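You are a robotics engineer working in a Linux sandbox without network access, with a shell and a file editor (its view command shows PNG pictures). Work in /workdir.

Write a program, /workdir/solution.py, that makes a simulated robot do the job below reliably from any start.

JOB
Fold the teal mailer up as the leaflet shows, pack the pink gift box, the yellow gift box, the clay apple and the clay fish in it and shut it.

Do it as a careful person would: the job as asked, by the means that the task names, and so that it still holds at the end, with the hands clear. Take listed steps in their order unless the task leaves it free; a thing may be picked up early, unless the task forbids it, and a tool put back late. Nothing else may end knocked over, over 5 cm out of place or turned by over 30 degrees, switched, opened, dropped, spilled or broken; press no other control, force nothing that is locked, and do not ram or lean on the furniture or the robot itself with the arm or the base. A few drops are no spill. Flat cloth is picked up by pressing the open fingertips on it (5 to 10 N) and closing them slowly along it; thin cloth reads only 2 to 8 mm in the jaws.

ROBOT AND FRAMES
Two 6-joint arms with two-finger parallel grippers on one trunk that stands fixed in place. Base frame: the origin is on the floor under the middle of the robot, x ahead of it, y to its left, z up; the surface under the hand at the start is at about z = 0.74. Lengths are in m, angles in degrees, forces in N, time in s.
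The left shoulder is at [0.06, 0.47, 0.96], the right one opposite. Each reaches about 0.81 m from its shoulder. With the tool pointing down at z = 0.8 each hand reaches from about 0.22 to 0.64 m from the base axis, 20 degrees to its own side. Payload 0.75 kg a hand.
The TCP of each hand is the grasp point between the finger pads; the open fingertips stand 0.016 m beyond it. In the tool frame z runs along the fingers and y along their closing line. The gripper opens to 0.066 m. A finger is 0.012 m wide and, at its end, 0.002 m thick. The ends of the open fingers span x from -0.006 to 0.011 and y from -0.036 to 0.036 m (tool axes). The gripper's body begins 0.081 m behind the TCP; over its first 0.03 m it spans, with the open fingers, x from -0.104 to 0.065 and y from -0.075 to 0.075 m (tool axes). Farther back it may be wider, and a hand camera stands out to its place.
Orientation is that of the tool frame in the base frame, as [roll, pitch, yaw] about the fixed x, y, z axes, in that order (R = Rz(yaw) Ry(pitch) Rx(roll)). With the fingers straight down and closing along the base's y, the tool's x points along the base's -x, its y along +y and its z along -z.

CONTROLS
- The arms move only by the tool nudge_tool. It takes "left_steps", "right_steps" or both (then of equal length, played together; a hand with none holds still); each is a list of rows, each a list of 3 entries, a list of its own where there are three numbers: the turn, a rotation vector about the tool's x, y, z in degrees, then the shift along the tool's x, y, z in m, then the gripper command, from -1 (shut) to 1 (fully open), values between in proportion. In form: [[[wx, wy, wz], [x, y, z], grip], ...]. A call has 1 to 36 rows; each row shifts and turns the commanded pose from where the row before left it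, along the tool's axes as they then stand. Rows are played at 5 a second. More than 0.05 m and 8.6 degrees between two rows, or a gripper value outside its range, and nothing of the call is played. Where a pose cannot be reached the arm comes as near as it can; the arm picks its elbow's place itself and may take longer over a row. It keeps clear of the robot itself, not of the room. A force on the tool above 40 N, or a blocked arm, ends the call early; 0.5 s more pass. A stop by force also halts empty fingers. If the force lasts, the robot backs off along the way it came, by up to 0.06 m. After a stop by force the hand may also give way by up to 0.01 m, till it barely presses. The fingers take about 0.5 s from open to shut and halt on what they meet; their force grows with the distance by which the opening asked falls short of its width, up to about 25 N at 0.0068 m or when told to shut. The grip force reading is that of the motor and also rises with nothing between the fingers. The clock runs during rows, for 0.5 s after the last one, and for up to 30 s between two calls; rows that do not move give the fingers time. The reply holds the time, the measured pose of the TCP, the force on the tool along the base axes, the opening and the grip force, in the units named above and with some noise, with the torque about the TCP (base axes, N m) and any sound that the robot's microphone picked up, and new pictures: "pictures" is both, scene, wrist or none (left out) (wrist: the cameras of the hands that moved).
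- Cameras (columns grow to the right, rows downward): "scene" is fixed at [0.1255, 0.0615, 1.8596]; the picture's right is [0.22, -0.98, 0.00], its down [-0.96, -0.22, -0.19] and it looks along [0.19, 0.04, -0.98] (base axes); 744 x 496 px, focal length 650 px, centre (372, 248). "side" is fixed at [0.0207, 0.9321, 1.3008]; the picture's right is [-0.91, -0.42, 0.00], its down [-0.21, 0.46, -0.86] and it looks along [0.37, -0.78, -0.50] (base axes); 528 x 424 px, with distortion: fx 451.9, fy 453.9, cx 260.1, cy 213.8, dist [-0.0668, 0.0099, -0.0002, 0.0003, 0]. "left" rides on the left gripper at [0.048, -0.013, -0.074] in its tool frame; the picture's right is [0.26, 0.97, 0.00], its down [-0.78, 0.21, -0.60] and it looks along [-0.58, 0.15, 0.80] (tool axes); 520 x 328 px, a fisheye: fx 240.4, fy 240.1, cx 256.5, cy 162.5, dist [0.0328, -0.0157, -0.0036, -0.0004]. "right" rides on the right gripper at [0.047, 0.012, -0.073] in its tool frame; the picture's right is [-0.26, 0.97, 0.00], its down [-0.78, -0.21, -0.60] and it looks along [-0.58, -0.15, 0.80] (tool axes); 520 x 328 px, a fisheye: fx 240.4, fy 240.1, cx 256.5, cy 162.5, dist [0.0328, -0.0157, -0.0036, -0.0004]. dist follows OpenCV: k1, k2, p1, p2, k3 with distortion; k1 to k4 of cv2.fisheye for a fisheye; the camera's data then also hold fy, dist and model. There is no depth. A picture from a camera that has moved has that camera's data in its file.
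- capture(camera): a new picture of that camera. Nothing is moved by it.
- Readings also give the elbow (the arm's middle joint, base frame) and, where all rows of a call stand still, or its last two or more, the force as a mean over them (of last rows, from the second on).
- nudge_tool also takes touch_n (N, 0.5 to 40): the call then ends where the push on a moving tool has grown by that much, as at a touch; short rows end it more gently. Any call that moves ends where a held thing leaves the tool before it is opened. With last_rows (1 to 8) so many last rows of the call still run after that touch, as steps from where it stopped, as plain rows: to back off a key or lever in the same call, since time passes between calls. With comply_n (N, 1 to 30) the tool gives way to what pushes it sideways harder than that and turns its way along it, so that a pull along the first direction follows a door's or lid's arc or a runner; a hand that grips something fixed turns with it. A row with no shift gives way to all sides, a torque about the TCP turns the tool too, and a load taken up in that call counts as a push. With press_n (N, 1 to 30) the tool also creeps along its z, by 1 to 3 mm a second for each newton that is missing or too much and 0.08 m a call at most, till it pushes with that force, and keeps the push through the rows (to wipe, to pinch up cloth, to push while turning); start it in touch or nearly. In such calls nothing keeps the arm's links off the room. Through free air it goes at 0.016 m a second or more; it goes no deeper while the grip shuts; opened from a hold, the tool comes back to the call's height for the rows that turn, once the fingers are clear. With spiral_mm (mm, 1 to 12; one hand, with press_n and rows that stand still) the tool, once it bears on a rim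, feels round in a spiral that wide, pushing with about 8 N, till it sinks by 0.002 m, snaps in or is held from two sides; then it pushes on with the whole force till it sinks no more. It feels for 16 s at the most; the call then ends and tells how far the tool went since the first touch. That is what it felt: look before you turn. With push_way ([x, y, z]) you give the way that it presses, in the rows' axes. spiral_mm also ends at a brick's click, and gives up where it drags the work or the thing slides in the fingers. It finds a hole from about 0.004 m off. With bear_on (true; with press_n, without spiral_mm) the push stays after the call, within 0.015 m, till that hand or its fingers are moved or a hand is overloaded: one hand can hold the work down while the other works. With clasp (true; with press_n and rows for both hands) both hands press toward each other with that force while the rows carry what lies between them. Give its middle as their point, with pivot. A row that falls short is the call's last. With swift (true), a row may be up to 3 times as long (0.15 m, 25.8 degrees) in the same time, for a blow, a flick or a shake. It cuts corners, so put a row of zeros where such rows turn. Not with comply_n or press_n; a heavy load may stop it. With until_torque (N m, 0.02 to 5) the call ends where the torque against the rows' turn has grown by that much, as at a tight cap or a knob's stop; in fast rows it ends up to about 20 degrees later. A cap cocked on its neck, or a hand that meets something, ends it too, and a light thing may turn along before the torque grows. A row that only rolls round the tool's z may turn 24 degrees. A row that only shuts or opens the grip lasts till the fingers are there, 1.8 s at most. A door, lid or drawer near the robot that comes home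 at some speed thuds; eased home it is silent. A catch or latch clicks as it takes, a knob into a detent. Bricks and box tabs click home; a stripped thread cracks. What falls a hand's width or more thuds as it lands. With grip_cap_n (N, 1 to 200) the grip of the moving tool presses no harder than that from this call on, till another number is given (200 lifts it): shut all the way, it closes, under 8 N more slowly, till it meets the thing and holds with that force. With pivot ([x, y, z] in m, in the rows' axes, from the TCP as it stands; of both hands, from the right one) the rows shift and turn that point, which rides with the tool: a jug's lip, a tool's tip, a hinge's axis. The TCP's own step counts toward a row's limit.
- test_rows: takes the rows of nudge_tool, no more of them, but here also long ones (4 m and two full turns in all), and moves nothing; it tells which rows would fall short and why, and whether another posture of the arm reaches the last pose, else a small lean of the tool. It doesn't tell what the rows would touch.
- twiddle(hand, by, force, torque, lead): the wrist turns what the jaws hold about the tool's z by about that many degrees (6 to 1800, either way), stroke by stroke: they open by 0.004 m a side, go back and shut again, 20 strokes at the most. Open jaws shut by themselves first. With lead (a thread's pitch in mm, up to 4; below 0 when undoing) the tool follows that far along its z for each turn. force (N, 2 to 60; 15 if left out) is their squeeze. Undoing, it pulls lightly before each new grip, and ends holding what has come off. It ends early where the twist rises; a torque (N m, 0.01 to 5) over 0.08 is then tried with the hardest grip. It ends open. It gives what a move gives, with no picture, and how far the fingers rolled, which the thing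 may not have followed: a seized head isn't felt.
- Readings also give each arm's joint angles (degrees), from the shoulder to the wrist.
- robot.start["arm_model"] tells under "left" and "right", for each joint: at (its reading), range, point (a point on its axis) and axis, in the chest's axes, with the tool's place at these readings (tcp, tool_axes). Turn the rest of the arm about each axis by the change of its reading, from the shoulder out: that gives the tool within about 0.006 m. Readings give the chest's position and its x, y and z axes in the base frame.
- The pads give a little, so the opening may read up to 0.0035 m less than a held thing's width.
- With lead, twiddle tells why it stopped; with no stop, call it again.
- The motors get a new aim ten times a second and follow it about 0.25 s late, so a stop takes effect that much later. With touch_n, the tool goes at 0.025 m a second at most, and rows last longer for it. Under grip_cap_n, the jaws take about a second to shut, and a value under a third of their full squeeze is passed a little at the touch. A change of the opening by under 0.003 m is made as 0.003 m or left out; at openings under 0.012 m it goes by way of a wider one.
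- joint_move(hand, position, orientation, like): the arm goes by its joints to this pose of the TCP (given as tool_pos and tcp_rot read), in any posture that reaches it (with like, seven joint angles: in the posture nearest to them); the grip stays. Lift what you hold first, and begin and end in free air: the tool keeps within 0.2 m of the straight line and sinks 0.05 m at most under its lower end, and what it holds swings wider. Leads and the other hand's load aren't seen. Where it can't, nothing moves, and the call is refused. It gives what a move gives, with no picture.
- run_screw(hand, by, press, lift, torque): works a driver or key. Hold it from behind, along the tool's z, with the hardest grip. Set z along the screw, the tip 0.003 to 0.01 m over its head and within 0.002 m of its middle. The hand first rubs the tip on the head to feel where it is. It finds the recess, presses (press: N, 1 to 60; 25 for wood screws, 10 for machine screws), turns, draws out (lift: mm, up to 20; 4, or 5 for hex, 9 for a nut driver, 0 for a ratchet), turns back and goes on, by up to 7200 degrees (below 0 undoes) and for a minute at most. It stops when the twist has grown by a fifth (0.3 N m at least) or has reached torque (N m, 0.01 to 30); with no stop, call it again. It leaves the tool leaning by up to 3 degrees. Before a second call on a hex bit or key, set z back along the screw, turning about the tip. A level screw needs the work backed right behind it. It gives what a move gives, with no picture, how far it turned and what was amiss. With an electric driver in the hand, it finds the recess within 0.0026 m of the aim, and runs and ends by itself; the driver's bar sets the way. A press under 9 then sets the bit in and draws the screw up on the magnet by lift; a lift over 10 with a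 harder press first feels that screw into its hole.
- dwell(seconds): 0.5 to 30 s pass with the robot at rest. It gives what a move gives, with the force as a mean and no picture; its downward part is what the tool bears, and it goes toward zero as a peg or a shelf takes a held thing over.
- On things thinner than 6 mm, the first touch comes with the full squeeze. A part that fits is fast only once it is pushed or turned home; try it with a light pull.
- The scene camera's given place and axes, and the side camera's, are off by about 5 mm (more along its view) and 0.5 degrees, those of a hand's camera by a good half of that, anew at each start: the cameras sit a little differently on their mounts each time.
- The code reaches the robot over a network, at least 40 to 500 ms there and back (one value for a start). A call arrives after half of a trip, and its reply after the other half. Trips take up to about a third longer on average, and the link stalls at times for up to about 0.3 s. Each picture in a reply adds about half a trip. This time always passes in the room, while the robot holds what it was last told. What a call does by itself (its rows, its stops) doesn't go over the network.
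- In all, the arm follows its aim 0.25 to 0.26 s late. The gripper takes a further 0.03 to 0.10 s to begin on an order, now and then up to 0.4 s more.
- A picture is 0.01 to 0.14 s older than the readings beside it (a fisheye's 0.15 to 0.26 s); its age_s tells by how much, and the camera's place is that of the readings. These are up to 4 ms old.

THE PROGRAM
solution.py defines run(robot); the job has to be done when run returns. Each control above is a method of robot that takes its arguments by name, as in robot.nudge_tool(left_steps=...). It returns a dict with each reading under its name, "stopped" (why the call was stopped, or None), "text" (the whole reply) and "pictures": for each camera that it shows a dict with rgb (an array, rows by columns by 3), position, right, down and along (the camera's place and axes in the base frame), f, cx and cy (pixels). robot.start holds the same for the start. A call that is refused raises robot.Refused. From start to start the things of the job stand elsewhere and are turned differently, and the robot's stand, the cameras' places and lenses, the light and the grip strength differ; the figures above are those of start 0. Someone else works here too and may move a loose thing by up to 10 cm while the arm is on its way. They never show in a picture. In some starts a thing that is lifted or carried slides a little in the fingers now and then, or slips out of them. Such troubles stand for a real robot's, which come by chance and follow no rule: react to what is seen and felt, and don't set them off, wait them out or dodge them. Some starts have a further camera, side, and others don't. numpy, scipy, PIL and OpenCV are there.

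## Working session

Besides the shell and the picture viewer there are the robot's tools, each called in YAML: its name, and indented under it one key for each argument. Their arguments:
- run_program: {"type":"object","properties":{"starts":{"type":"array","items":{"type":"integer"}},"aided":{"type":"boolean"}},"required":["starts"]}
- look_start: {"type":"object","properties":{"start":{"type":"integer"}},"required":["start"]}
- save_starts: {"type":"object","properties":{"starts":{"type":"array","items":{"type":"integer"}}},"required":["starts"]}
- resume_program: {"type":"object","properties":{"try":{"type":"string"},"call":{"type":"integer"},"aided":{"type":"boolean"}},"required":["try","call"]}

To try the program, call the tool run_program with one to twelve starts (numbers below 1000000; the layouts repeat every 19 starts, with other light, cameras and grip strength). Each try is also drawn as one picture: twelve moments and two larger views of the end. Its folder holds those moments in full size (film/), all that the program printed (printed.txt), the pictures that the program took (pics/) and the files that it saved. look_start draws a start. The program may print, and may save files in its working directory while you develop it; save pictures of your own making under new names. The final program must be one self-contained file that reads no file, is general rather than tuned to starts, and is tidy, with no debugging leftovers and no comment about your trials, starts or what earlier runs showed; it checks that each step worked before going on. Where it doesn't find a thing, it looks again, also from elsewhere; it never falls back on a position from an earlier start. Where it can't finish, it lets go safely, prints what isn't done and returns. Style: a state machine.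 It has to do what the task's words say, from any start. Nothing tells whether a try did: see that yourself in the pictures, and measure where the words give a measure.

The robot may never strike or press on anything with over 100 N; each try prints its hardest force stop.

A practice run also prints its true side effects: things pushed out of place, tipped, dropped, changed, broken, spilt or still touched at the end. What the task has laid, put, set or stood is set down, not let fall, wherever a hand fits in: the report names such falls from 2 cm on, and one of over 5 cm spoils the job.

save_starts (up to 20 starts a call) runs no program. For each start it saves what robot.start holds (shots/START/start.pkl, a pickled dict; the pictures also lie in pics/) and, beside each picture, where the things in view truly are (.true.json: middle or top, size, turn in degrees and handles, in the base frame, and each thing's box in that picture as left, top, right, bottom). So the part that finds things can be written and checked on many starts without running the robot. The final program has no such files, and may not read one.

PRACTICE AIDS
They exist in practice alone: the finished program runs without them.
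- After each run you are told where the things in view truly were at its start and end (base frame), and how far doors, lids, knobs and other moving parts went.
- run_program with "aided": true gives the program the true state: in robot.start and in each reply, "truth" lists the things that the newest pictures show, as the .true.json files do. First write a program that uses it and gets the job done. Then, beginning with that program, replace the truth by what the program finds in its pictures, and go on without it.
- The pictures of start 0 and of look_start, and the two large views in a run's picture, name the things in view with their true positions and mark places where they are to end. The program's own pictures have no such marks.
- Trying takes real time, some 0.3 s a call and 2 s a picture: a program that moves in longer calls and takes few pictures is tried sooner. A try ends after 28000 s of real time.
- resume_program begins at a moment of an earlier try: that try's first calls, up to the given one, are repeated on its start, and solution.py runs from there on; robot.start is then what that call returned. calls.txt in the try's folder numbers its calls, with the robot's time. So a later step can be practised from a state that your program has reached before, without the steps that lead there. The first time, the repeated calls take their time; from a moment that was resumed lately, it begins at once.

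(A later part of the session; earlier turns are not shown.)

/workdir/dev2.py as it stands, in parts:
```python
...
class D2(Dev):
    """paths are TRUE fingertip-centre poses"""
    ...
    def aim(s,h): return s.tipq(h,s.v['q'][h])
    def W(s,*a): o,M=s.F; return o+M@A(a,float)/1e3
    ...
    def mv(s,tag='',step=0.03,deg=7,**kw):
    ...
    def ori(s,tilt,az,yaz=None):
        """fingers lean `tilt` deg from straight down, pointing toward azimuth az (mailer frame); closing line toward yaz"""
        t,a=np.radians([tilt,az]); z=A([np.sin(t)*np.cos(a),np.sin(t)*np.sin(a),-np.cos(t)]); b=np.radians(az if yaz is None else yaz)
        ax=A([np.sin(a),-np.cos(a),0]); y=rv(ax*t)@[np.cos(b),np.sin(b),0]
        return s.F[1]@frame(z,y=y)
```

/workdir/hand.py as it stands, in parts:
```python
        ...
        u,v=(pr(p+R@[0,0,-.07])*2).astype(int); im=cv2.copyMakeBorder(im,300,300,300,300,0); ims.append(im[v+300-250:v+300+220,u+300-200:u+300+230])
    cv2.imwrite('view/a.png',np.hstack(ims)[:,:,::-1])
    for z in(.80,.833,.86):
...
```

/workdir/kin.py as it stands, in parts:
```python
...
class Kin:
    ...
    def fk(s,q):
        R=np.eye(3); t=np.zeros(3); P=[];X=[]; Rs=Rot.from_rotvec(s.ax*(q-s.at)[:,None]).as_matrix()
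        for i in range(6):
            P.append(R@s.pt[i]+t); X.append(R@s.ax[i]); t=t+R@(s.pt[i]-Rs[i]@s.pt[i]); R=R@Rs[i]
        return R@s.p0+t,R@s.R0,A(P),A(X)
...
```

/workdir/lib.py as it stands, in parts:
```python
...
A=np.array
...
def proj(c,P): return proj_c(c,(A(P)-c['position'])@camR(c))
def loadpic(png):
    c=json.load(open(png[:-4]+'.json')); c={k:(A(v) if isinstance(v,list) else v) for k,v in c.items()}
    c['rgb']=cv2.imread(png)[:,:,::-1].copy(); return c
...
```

resume_program:
  try: "017_start14"
  call: 46
  aided: true

```text
start 14: the program ran to its end; ended at 202 s after 25 calls; force stops 0; side effects: mailer left side is still touched; picture: runs/018_start14/film.png
truly, at the start (base frame, m): teal mailer middle [0.339, 0.064, 0.741], turned -83.0 degrees; pink gift box middle [0.525, -0.199, 0.749], turned 72.0 degrees; teal mailer inside top [0.343, 0.064, 0.743], turned -83.0 degrees; yellow gift box middle [0.371, -0.387, 0.749], turned -4.0 degrees; clay apple middle [0.308, 0.327, 0.749], turned -77.0 degrees; clay fish middle [0.536, 0.374, 0.75], turned 1.0 degrees; teal mailer left back ear middle [0.413, 0.189, 0.741], turned to 0.0 degrees (shut 90.0, open 0.0); teal mailer left inner wall middle [0.318, 0.251, 0.741], turned to 0.0 degrees (shut 90.0, open 0.0); teal mailer left wall top middle [0.321, 0.219, 0.741], turned to 0.0 degrees (shut 90.0, open 0.0); teal mailer left outer wall middle [0.325, 0.186, 0.741], turned to -0.0 degrees (shut 90.0, open 0.0); teal mailer left lid wing middle [0.503, 0.187, 0.741], turned to 0.0 degrees (shut 90.0, open 0.0); teal mailer right front ear middle [0.266, -0.062, 0.741], turned to -0.0 degrees (shut 90.0, open 0.0); teal mailer right outer wall middle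 [0.353, -0.059, 0.741], turned to -0.0 degrees (shut 90.0, open 0.0); teal mailer right wall top middle [0.357, -0.091, 0.741], turned to 0.0 degrees (shut 90.0, open 0.0); teal mailer back wall middle [0.427, 0.074, 0.741], turned to -0.0 degrees (shut 90.0, open 0.0); teal mailer right inner wall middle [0.36, -0.123, 0.741], turned to 0.0 degrees (shut 90.0, open 0.0)
truly, at the end (base frame, m): teal mailer middle [0.394, 0.063, 0.742], turned -83.0 degrees; pink gift box middle [0.525, -0.199, 0.749], turned 72.0 degrees; teal mailer inside top [0.398, 0.064, 0.743], turned -83.0 degrees; yellow gift box middle [0.371, -0.387, 0.749], turned -4.0 degrees; clay apple middle [0.308, 0.327, 0.749], turned -77.0 degrees; clay fish middle [0.536, 0.374, 0.75], turned 1.0 degrees; teal mailer left wall top middle [0.375, 0.218, 0.741], turned to 0.5 degrees (shut 90.0, open 0.0); teal mailer left outer wall middle [0.379, 0.185, 0.741], turned to -0.0 degrees (shut 90.0, open 0.0); teal mailer right inner wall middle [0.405, -0.019, 0.833], turned to 1.5 degrees (shut 90.0, open 0.0); teal mailer left inner wall middle [0.372, 0.25, 0.742], turned to -0.0 degrees (shut 90.0, open 0.0); teal mailer right wall top middle [0.406, -0.033, 0.804], turned to 28.8 degrees (shut 90.0, open 0.0); teal mailer left back ear middle [0.467, 0.189, 0.742], turned to 0.4 degrees (shut 90.0, open 0.0); teal mailer right outer wall middle [0.406, -0.032, 0.771], turned to 85.6 degrees (shut 90.0, open 0.0); teal mailer left front ear middle [0.294, 0.168, 0.742], turned to 0.4 degrees (shut 90.0, open 0.0); teal mailer right back ear middle [0.495, -0.041, 0.742], turned to 0.0 degrees (shut 90.0, open 0.0); teal mailer right front ear middle [0.322, -0.063, 0.742], turned to 0.0 degrees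 (shut 90.0, open 0.0)
truly, parts that move: teal mailer left back ear turns from 90 (shut) to 0 (open) degrees: 0 at the start, 0 to 0.4 on the way, 0.4 at the end; teal mailer left inner wall turns from 90 (shut) to 0 (open) degrees: 0 at the start, 0 to 0 on the way, -0 at the end; teal mailer left wall top turns from 90 (shut) to 0 (open) degrees: 0 at the start, 0 to 0.5 on the way, 0.5 at the end; teal mailer left outer wall turns from 90 (shut) to 0 (open) degrees: -0 at the start, -0 to 0.3 on the way, -0 at the end; teal mailer left lid wing turns from 90 (shut) to 0 (open) degrees: 0 at the start, 0 to 0 on the way, 0 at the end; teal mailer right front ear turns from 90 (shut) to 0 (open) degrees: -0 at the start, -0 to -0 on the way, 0 at the end; teal mailer right outer wall turns from 90 (shut) to 0 (open) degrees: -0 at the start, -0 to 143.1 on the way, 85.6 at the end; teal mailer right wall top turns from 90 (shut) to 0 (open) degrees: 0 at the start, 0 to 51.7 on the way, 28.8 at the end
```

```bash
cd /workdir; ./lg
```

```text
/workdir/runs/018_start14
47 up L[-140,3,7] e[-0.3,2.8,3.8] F[-2,0,13] w66 q4=27 | M[0.394,0.063,0.742] y-83 t0 riw=1 row=45 rwt=1 
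48 arc R[41,1,114] e[2.1,0.7,-0.8] F[0,-1,-1] w66 q4=42 | M[0.394,0.063,0.742] y-83 t0 riw=2 row=109 rwt=3 
49 max | M[0.394,0.063,0.742] y-83 t0 riw=2 row=109 rwt=3 
50 back R[143,-1,88] e[-1.3,-0.8,1.1] F[0,2,-1] w66 q4=46 | M[0.394,0.063,0.742] y-83 t0 riw=1 row=56 rwt=1 
51 rest | M[0.394,0.063,0.742] y-83 t0 riw=1 row=56 rwt=1 
52 arc R[14,2,98] e[4.0,1.6,-1.1] F[-1,1,-1] w66 q4=40 | M[0.394,0.063,0.742] y-83 t0 riw=2 row=129 rwt=2 
53 max | M[0.394,0.063,0.742] y-83 t0 riw=2 row=129 rwt=2 
54 back R[132,-3,99] e[-0.7,-2.7,0.3] F[1,-2,0] w66 q4=46 | M[0.394,0.063,0.742] y-83 t0 riw=2 row=68 rwt=1 
55 rest | M[0.394,0.063,0.742] y-83 t0 riw=2 row=68 rwt=1 
56 arc R[-7,3,73] e[4.0,3.4,-0.3] F[3,-3,1] w66 q4=38 | M[0.394,0.063,0.742] y-83 t0 riw=12 row=142 rwt=16 
57 max | M[0.394,0.063,0.742] y-83 t0 riw=12 row=142 rwt=16 
58 back R[118,-2,106] e[-0.5,-1.5,-1.9] F[0,-1,-1] w66 q4=45 | M[0.394,0.063,0.742] y-83 t0 riw=2 row=79 rwt=4 
59 rest | M[0.394,0.063,0.742] y-83 t0 riw=2 row=79 rwt=4 
60 arc R[-21,6,52] e[0.4,5.7,6.4] F[3,-1,6] w65 q4=37 | M[0.394,0.063,0.741] y-83 t0 riw=8 row=142 rwt=46 
61 max | M[0.394,0.063,0.741] y-83 t0 riw=8 row=142 rwt=46 
62 back R[104,-1,112] e[0.8,-0.9,-3.1] F[0,1,-3] w66 q4=45 | M[0.394,0.063,0.742] y-83 t0 riw=2 row=83 rwt=22 
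63 rest | M[0.394,0.063,0.742] y-83 t0 riw=2 row=83 rwt=22 
64 arc R[-28,7,50] e[-4.3,6.9,16.8] F[4,-2,12] w64 q4=37 | M[0.394,0.063,0.741] y-83 t0 riw=2 row=143 rwt=52 
65 max | M[0.394,0.063,0.741] y-83 t0 riw=2 row=143 rwt=52 
66 dwell | M[0.394,0.063,0.741] y-83 t0 riw=2 row=143 rwt=52 
67 back R[103,0,114] e[-0.2,0.0,-1.4] F[-1,3,-2] w66 q4=45 | M[0.394,0.063,0.742] y-83 t0 riw=2 row=86 rwt=29 
68 rest | M[0.394,0.063,0.742] y-83 t0 riw=2 row=86 rwt=29 
69 dwell | M[0.394,0.063,0.742] y-83 t0 riw=2 row=86 rwt=29 
70 rest | M[0.394,0.063,0.742] y-83 t0 riw=2 row=86 rwt=29 
```

```bash
cd /workdir
python3 - <<'E'
s=open('dev2.py').read()
s+='''    def near(s,h,tilt,az,yaz=None):
        yaz=az if yaz is None else yaz; best=None
        for y in(yaz,yaz+180):
            R=s.ori(tilt,az,y); sc=(s.aim(h)[1].T@R).trace()
            if best is None or sc>best[0]: best=(sc,R)
        return best[1]
    def fing(s,R,az):
        """offset from the trailing finger's inner tip edge to the tip centre"""
        a=np.radians(az); y=R[:,1]; return y*np.sign(y@s.F[1]@[np.cos(a),np.sin(a),0])*0.033
'''
open('dev2.py','w').write(s)
E
cat > solution.py <<'E'
import sys; sys.path.insert(0,'/workdir')
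from dev2 import *
def run(robot):
    d=D2(robot,14,('011',6)); d.F=d.M(); W=d.W
    d.mv('up',left=[(W(-50,20,40),None,1,[0,0,0])])
    for h,o,sg,v,lean,F,nm in(('right','left',1,-82,10,6,'right front ear'),('right','left',1,82,25,6,'right back ear'),('left','right',-1,82,0,6,'left back ear'),('left','right',-1,-82,10,12,'left front ear')):
        az=180 if sg>0 else 0; d.F=d.M(); d.log(nm,lean,F)
        RO=d.near(o,25,az+180,90); R=d.near(h,lean,az); f=lambda u,z:W(sg*u,v,z)+d.fing(R,az)
        d.mv('a',**{o:[(W(-sg*40,v,40),RO,-1),(W(-sg*40,v,3),),(None,None,None,[0,0,-14])],h:[(f(154,40),R,1),(f(154,0),),(None,None,None,[0,0,-3])]},step=.02)
        d.mv('in',**{h:[(f(144,0),),(None,None,None,[-sg*F,0,-3])]},step=0.003,pictures='wrist')
        for z in(1,3,5,7,10,14,18):
            d.mv('up%d'%z,**{h:[(f(90+np.sqrt(54**2-z*z),z),None,None,[-sg*F,0,0])]},step=0.003,pictures='wrist'); d.log('     edge z',round(54*np.sin(np.radians(d.T[nm]['now'])),1),nm in d.fresh)
            if z>4 and d.T[nm]['now']<1.5: break
        d.mv('off',**{o:[(W(-sg*40,v,40),None,None,[0,0,0])],h:[(f(160,20),None,None,[0,0,0]),(f(160,40),)]},pictures='wrist'); d.log('rest',d.T[nm]['now'])
E
```

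```text
(no output)
```

resume_program:
  try: "011_start14"
  call: 6
  aided: true

```text
start 14: the program ran to its end; ended at 80 s after 31 calls; force stops 0; side effects: none; picture: runs/019_start14/film.png
truly, at the start (base frame, m): teal mailer middle [0.339, 0.064, 0.741], turned -83.0 degrees; pink gift box middle [0.525, -0.199, 0.749], turned 72.0 degrees; teal mailer inside top [0.343, 0.064, 0.743], turned -83.0 degrees; yellow gift box middle [0.371, -0.387, 0.749], turned -4.0 degrees; clay apple middle [0.308, 0.327, 0.749], turned -77.0 degrees; clay fish middle [0.536, 0.374, 0.75], turned 1.0 degrees; teal mailer left back ear middle [0.413, 0.189, 0.741], turned to 0.0 degrees (shut 90.0, open 0.0); teal mailer left inner wall middle [0.318, 0.251, 0.741], turned to 0.0 degrees (shut 90.0, open 0.0); teal mailer left wall top middle [0.321, 0.219, 0.741], turned to 0.0 degrees (shut 90.0, open 0.0); teal mailer left outer wall middle [0.325, 0.186, 0.741], turned to -0.0 degrees (shut 90.0, open 0.0); teal mailer left lid wing middle [0.503, 0.187, 0.741], turned to 0.0 degrees (shut 90.0, open 0.0); teal mailer right front ear middle [0.266, -0.062, 0.741], turned to -0.0 degrees (shut 90.0, open 0.0); teal mailer right outer wall middle [0.353, -0.059, 0.741], turned to -0.0 degrees (shut 90.0, open 0.0); teal mailer right wall top middle [0.357, -0.091, 0.741], turned to 0.0 degrees (shut 90.0, open 0.0); teal mailer back wall middle [0.427, 0.074, 0.741], turned to -0.0 degrees (shut 90.0, open 0.0); teal mailer right inner wall middle [0.36, -0.123, 0.741], turned to 0.0 degrees (shut 90.0, open 0.0)
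truly, at the end (base frame, m): teal mailer middle [0.392, 0.06, 0.742], turned -83.0 degrees; pink gift box middle [0.525, -0.199, 0.749], turned 72.0 degrees; teal mailer inside top [0.396, 0.06, 0.743], turned -83.0 degrees; yellow gift box middle [0.371, -0.387, 0.749], turned -4.0 degrees; clay apple middle [0.308, 0.327, 0.749], turned -77.0 degrees; clay fish middle [0.536, 0.374, 0.75], turned 1.0 degrees; teal mailer left front ear middle [0.291, 0.164, 0.742], turned to 0.0 degrees (shut 90.0, open 0.0); teal mailer front wall middle [0.304, 0.049, 0.742], turned to -0.0 degrees (shut 90.0, open 0.0); teal mailer right front ear middle [0.32, -0.066, 0.744], turned to 4.5 degrees (shut 90.0, open 0.0); teal mailer left outer wall middle [0.377, 0.182, 0.742], turned to 0.0 degrees (shut 90.0, open 0.0); teal mailer left wall top middle [0.373, 0.215, 0.742], turned to 0.0 degrees (shut 90.0, open 0.0); teal mailer left inner wall middle [0.369, 0.247, 0.742], turned to -0.0 degrees (shut 90.0, open 0.0); teal mailer right outer wall middle [0.407, -0.062, 0.742], turned to 0.0 degrees (shut 90.0, open 0.0); teal mailer right wall top middle [0.411, -0.095, 0.742], turned to -0.0 degrees (shut 90.0, open 0.0); teal mailer right inner wall middle [0.415, -0.127, 0.742], turned to -0.0 degrees (shut 90.0, open 0.0); teal mailer back wall middle [0.48, 0.071, 0.742], turned to -0.0 degrees (shut 90.0, open 0.0)
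truly, parts that move: teal mailer left back ear turns from 90 (shut) to 0 (open) degrees: 0 at the start, 0 to 0 on the way, 0 at the end; teal mailer left inner wall turns from 90 (shut) to 0 (open) degrees: 0 at the start, 0 to 0 on the way, -0 at the end; teal mailer left wall top turns from 90 (shut) to 0 (open) degrees: 0 at the start, 0 to 0 on the way, 0 at the end; teal mailer left outer wall turns from 90 (shut) to 0 (open) degrees: -0 at the start, -0 to -0 on the way, 0 at the end; teal mailer left lid wing turns from 90 (shut) to 0 (open) degrees: 0 at the start, 0 to 0 on the way, 0 at the end; teal mailer right front ear turns from 90 (shut) to 0 (open) degrees: -0 at the start, -0 to 20.2 on the way, 4.5 at the end; teal mailer right outer wall turns from 90 (shut) to 0 (open) degrees: -0 at the start, -0 to -0 on the way, 0 at the end; teal mailer right wall top turns from 90 (shut) to 0 (open) degrees: 0 at the start, 0 to 0 on the way, -0 at the end
```

```bash
cd /workdir; ./lg "" 150
```

```text
/workdir/runs/019_start14
7 up L[-51,20,39] e[-0.6,0.0,-0.6] F[-1,-2,-1] w66 q4=34 | M[0.392,0.059,0.742] y-84 t0  
right front ear 10 6
8 a L[-40,-79,6] e[-0.2,3.1,3.0] F[-5,-3,20] w0 q4=20 R[120,-83,5] e[-1.5,-1.0,-0.7] F[-2,0,2] w66 q4=38 | M[0.393,0.059,0.742] y-84 t0  
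9 in R[113,-80,6] e[1.8,2.1,0.1] F[4,-1,0] w66 q4=39 | M[0.393,0.059,0.742] y-84 t0  
10 up1 R[113,-80,6] e[1.9,2.1,-0.6] F[5,-1,-3] w66 q4=39 | M[0.393,0.059,0.742] y-84 t0  
     edge z 0.2 True
11 up3 R[113,-80,7] e[2.0,2.3,-2.1] F[3,1,-3] w66 q4=39 | M[0.393,0.059,0.742] y-84 t0 rfe=1 
     edge z 0.8 True
12 up5 R[113,-80,10] e[1.8,2.3,-0.8] F[2,2,-3] w66 q4=40 | M[0.393,0.059,0.742] y-84 t0 rfe=4 
     edge z 4.0 True
13 up7 R[113,-79,12] e[1.9,3.0,-0.6] F[6,0,-2] w66 q4=40 | M[0.393,0.06,0.742] y-84 t0 rfe=7 
     edge z 6.2 True
14 up10 R[113,-79,15] e[2.0,2.9,-0.4] F[3,2,-1] w66 q4=40 | M[0.393,0.06,0.742] y-84 t0 rfe=10 
     edge z 9.2 True
15 up14 R[112,-79,20] e[2.0,3.0,0.8] F[9,-4,-1] w66 q4=41 | M[0.393,0.06,0.742] y-84 t0 rfe=15 
     edge z 14.3 True
16 up18 R[110,-79,25] e[1.7,3.4,1.0] F[8,-2,0] w66 q4=42 | M[0.393,0.06,0.742] y-84 t0 rfe=20 
     edge z 18.6 True
17 off L[-42,-81,41] e[-1.5,1.4,0.6] F[1,1,-2] w0 q4=24 R[124,-80,48] e[-3.8,1.8,2.3] F[-5,4,-2] w66 q4=43 | M[0.393,0.062,0.742] y-84 t0 rfe=4 
rest 4.5
right back ear 25 6
18 a L[-40,83,7] e[-0.1,1.1,3.6] F[-3,-4,22] w0 q4=39 R[124,79,14] e[0.2,-2.7,-0.2] F[6,-12,4] w66 q4=51 | M[0.393,0.061,0.742] y-84 t0  
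19 in R[118,86,14] e[4.4,4.0,0.6] F[4,3,2] w66 q4=52 | M[0.395,0.061,0.742] y-83 t0  
20 up1 R[118,86,16] e[4.4,4.2,0.6] F[5,0,-1] w66 q4=52 | M[0.395,0.061,0.742] y-83 t0 rbe=1 
     edge z 0.8 True
21 up3 R[119,86,16] e[4.6,4.4,-1.1] F[7,-6,0] w66 q4=52 | M[0.395,0.061,0.742] y-83 t0 rbe=1 
     edge z 1.1 True
22 up5 R[119,87,16] e[4.7,4.9,-2.4] F[6,-1,-2] w66 q4=52 | M[0.395,0.061,0.742] y-83 t0 rbe=2 
     edge z 1.6 True
23 up7 R[119,87,17] e[5.0,5.1,-3.5] F[0,9,-4] w66 q4=52 | M[0.395,0.061,0.742] y-83 t0 rbe=3 
     edge z 2.6 True
24 up10 R[99,74,24] e[-13.9,-7.5,0.0] F[-1,1,-3] w66 q4=52 | M[0.395,0.061,0.742] y-83 t0  
     edge z 0.4 True
25 off L[-40,82,38] e[0.5,-0.5,-1.8] F[-1,-2,-2] w0 q4=43 R[130,83,50] e[0.0,1.1,-4.4] F[-5,11,-2] w66 q4=55 | M[0.394,0.062,0.742] y-83 t0  
rest 0.4
left back ear 0 6
IKFAIL right a 0.005047337099012786 [ 43.  70.  32.  22.  63. 119.]
IKFAIL right a 0.005047337099011963 [ 43.  70.  32.  22.  63. 119.]
26 a L[-122,84,16] e[-1.5,1.6,15.5] F[2,1,3] w66 q4=54 R[42,84,4] e[2.5,0.5,-3.7] F[3,-5,7] w0 q4=60 | M[0.394,0.062,0.742] y-83 t0  ['right hand out 
27 in L[-106,74,6] e[5.2,-7.9,5.9] F[-1,-1,-2] w66 q4=55 | M[0.394,0.062,0.742] y-83 t0  
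28 up1 L[-104,76,9] e[6.9,-6.2,8.3] F[4,3,-3] w66 q4=55 | M[0.394,0.062,0.742] y-83 t0  
     edge z 0.0 True
29 up3 L[-102,76,14] e[8.4,-5.5,11.2] F[2,2,-2] w66 q4=55 | M[0.394,0.062,0.742] y-83 t0  
     edge z 0.0 True
30 up5 L[-101,78,16] e[9.5,-3.9,11.4] F[0,1,-2] w66 q4=56 | M[0.394,0.062,0.742] y-83 t0  
     edge z 0.0 True
31 off L[-128,83,49] e[-1.3,1.0,9.2] F[5,7,0] w66 q4=59 R[35,82,49] e[-5.3,0.2,9.2] F[3,-5,-2] w0 q4=62 | M[0.393,0.061,0.742] y-83 t0  
rest 0.0
left front ear 10 12
32 a L[-126,-81,13] e[-4.2,0.6,7.3] F[1,2,-2] w66 q4=29 R[36,-84,4] e[-3.6,-2.5,0.9] F[0,0,4] w0 q4=29 | M[0.393,0.061,0.742] y-83 t0 rfe=4 
33 in L[-105,-82,17] e[6.5,0.0,11.6] F[2,1,-5] w66 q4=29 | M[0.393,0.061,0.742] y-83 t0 rfe=4 
34 up1 L[-101,-80,25] e[10.6,2.0,17.9] F[0,1,-1] w66 q4=29 | M[0.393,0.061,0.742] y-83 t0 rfe=4 
     edge z 0.0 True
35 up3 L[-99,-79,28] e[12.0,2.8,19.8] F[4,2,-2] w66 q4=29 | M[0.393,0.061,0.742] y-83 t0 rfe=4 
     edge z 0.0 True
36 up5 L[-100,-79,30] e[11.3,2.8,19.2] F[2,2,-1] w66 q4=29 | M[0.393,0.061,0.742] y-83 t0 rfe=4 
     edge z 0.0 True
37 off L[-129,-79,58] e[-1.1,2.7,12.3] F[2,1,-1] w66 q4=35 R[34,-82,51] e[-6.5,0.0,10.6] F[-1,0,-1] w0 q4=33 | M[0.392,0.06,0.742] y-83 t0 rfe=4 
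rest 0.0
```

```bash
cd /workdir
python3 - <<'E'
from lib import *
H=pickle.load(open('runs/019_start14/hist.pkl','rb'))
print(H[26]['last']['text'])
print([ (k,v) for k,v in H[26]['last'].items() if k!='text'][:40])
E
cat runs/019_start14/calls.txt | sed -n 24,30p | cut -c1-200
```

```text
time: 58.0
left_tool_pos: [0.4587, 0.1986, 0.7697]
left_tcp_rot: [-179.5, 0.9, 9.1]
left_force: [1.4, -1.6, 2.6]
left_wrist_torque: [0.09, 0.15, 0.07]
left_grip_width: 0.0659
left_finger_force: 0.0
left_joint angles: [34.1, 41.4, 0.0, 84.7, 0.3, 54.9, -137.0]
left_elbow: [0.2609, 0.334, 1.1461]
right_tool_pos: [0.4861, 0.029, 0.7632]
right_tcp_rot: [179.1, -27.4, 94.9]
right_force: [-4.1, -3.9, 6.8]
right_wrist_torque: [-0.05, 0.13, 0.04]
right_grip_width: 0.0
right_finger_force: 19.2
right_joint angles: [43.4, 69.0, 0.0, 34.7, 23.9, 60.0, 119.6]
right_elbow: [0.279, -0.263, 1.0121]
right hand out of reach, approached as far as the arm can: row 16 (row 16: joint 2 at its end (1 is at the shoulder); short by 0.021 m and 2.0 degrees)
left joints allow a turn about the tool's z of: [30.0, -310.0]
right joints allow a turn about the tool's z of: [50.0, -290.0]
chest position: [-0.0001, -0.0, 0.96]
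chest axes: [[1.0, 0.0, 0.0], [0.0, 1.0, 0.0], [0.0, 0.0, 1.0]]
[('stopped', None), ('time', 58.0), ('left_tool_pos', [0.4587, 0.1986, 0.7697]), ('left_tcp_rot', [-179.5, 0.9, 9.1]), ('left_force', [1.4, -1.6, 2.6]), ('left_wrist_torque', [0.09, 0.15, 0.07]), ('left_grip_width', 0.0659), ('left_finger_force', 0.0), ('left_joint angles', [34.1, 41.4, 0.0, 84.7, 0.3, 54.9, -137.0]), ('left_elbow', [0.2609, 0.334, 1.1461]), ('right_tool_pos', [0.4861, 0.029, 0.7632]), ('right_tcp_rot', [179.1, -27.4, 94.9]), ('right_force', [-4.1, -3.9, 6.8]), ('right_wrist_torque', [-0.05, 0.13, 0.04]), ('right_grip_width', 0.0), ('right_finger_force', 19.2), ('right_joint angles', [43.4, 69.0, 0.0, 34.7, 23.9, 60.0, 119.6]), ('right_elbow', [0.279, -0.263, 1.0121]), ('right hand out of reach, approached as far as the arm can', 'row 16 (row 16: joint 2 at its end (1 is at the shoulder); short by 0.021 m and 2.0 degrees)'), ("left joints allow a turn about the tool's z of", [30.0, -310.0]), ("right joints allow a turn about the tool's z of", [50.0, -290.0]), ('chest position', [-0.0001, -0.0, 0.96]), ('chest axes', [[1.0, 0.0, 0.0], [0.0, 1.0, 0.0], [0.0, 0.0, 1.0]])]
24 51.9 s nudge_tool
25 53.6 s nudge_tool
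26 58.0 s nudge_tool
27 60.1 s nudge_tool
28 61.7 s nudge_tool
29 63.2 s nudge_tool
30 64.8 s nudge_tool
```

```bash
cd /workdir; python3 - <<'E'
from kin import *
np.set_printoptions(precision=3,suppress=True,linewidth=200)
for i in (0,3,7,14,18):
    st=pickle.load(open('shots/%d/start.pkl'%i,'rb')); K=Kin(st,'right'); p,R,P,X=K.fk(np.zeros(6))
    t=json.load(open('shots/%d/pics/000_scene.true.json'%i))['things']
    print(i,p,P[[0,1,2,3,4]].ravel(),[x['centre'][2] for x in t if x['name']=='teal mailer'],st['chest position'])
print(X,R,np.degrees(K.rng).T)
K=Kin(st,'left'); p,R,P,X=K.fk(np.zeros(6)); print(p,P,X,R)
print(st.keys()); print(st['arm_model']['left'].keys())
for x in t[:3]: print(x)
E
mkdir -p view; python3 - <<'E'
import sys; sys.path.insert(0,'/workdir')
from lib import *
ims=[]
for i in range(19):
    c=loadpic('shots/%d/pics/000_scene.png'%i)
    # table-plane view: x up, y left, 4 mm/px
    X,Y=np.meshgrid(np.arange(0.95,0.05,-.004),np.arange(0.66,-0.62,-.004),indexing='ij'); q=proj(c,np.stack([X,Y,X*0+.74],-1)).astype(np.float32)
    im=cv2.remap(c['rgb'],q[...,0],q[...,1],cv2.INTER_LINEAR)
    px=lambda x,y:(int((0.66-y)/.004),int((0.95-x)/.004))
    from vis import HALF
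    o=[h for h in HALF if h]; o=o+[(-a,b) for a,b in o[::-1]]
    cv2.polylines(im,[A([px(0.37+b/1e3,-a/1e3) for a,b in o])],True,(255,0,0),1); cv2.putText(im,str(i),(3,16),0,.6,(255,255,0),2)
    ims.append(im)
ims.append(ims[0]*0)
cv2.imwrite('view/a.png',np.vstack([np.hstack(ims[k:k+5]) for k in range(0,20,5)])[:,:,::-1])
E
```

```text
0 [ 0.12 -0.47  1.76] [ 0.06  -0.47   0.912  0.06  -0.47   0.96   0.12  -0.47   1.26   0.12  -0.47   1.46   0.12  -0.47   1.56 ] [0.741] [-0.0001, -0.0001, 0.9597]
3 [ 0.12 -0.47  1.76] [ 0.06  -0.47   0.912  0.06  -0.47   0.96   0.12  -0.47   1.26   0.12  -0.47   1.46   0.12  -0.47   1.56 ] [0.741] [-0.0, 0.0002, 0.9599]
7 [ 0.12 -0.47  1.76] [ 0.06  -0.47   0.912  0.06  -0.47   0.96   0.12  -0.47   1.26   0.12  -0.47   1.46   0.12  -0.47   1.56 ] [0.741] [0.0, -0.0001, 0.9599]
14 [ 0.12 -0.47  1.76] [ 0.06  -0.47   0.912  0.06  -0.47   0.96   0.12  -0.47   1.26   0.12  -0.47   1.46   0.12  -0.47   1.56 ] [0.741] [-0.0001, -0.0, 0.96]
18 [ 0.119 -0.47   1.76 ] [ 0.06  -0.47   0.912  0.06  -0.47   0.96   0.12  -0.47   1.26   0.12  -0.47   1.46   0.12  -0.47   1.56 ] [0.741] [0.0, 0.0, 0.9601]
[[ 0.  0.  1.]
 [ 0.  1.  0.]
 [ 0.  1. -0.]
 [-0. -0.  1.]
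 [-0.  1.  0.]
 [-0. -0.  1.]] [[ 1.    -0.001 -0.001]
 [ 0.001  1.    -0.   ]
 [ 0.001  0.     1.   ]] [[-175. -104.    2. -175. -105. -175.]
 [ 175.   70.  178.  175.  126.  175.]]
[0.12 0.47 1.76] [[0.06  0.47  0.912]
 [0.06  0.47  0.96 ]
 [0.12  0.47  1.26 ]
 [0.12  0.47  1.46 ]
 [0.12  0.47  1.56 ]
 [0.12  0.47  1.665]] [[ 0.  0. -1.]
 [ 0.  1.  0.]
 [ 0.  1. -0.]
 [-0. -0. -1.]
 [ 0.  1. -0.]
 [-0. -0. -1.]] [[ 1.     0.001 -0.001]
 [-0.001  1.     0.   ]
 [ 0.001 -0.     1.   ]]
dict_keys(['stopped', 'text', 'time', 'left_tool_pos', 'left_tcp_rot', 'left_force', 'left_wrist_torque', 'left_grip_width', 'left_finger_force', 'left_joint angles', 'left_elbow', 'right_tool_pos', 'right_tcp_rot', 'right_force', 'right_wrist_torque', 'right_grip_width', 'right_finger_force', 'right_joint angles', 'right_elbow', 'chest position', 'chest axes', 'pictures', 'arm_model'])
dict_keys(['at', 'range', 'point', 'axis', 'slides', 'tcp', 'tool_axes'])
{'name': 'teal mailer', 'centre': [0.274, -0.018, 0.741], 'size': [0.186, 0.118, 0.003], 'yaw': -84.0, 'tilt': 0, 'foot_top_z': [0.74, 0.743], 'box': [326, 233, 417, 296]}
{'name': 'pink gift box', 'centre': [0.345, -0.35, 0.749], 'size': [0.042, 0.052, 0.019], 'yaw': -4.0, 'tilt': 0, 'foot_top_z': [0.74, 0.759], 'box': [512, 252, 542, 278]}
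{'name': 'teal mailer inside', 'top': [0.278, -0.018, 0.743], 'size': [0.142, 0.091], 'yaw': -84.0}
```

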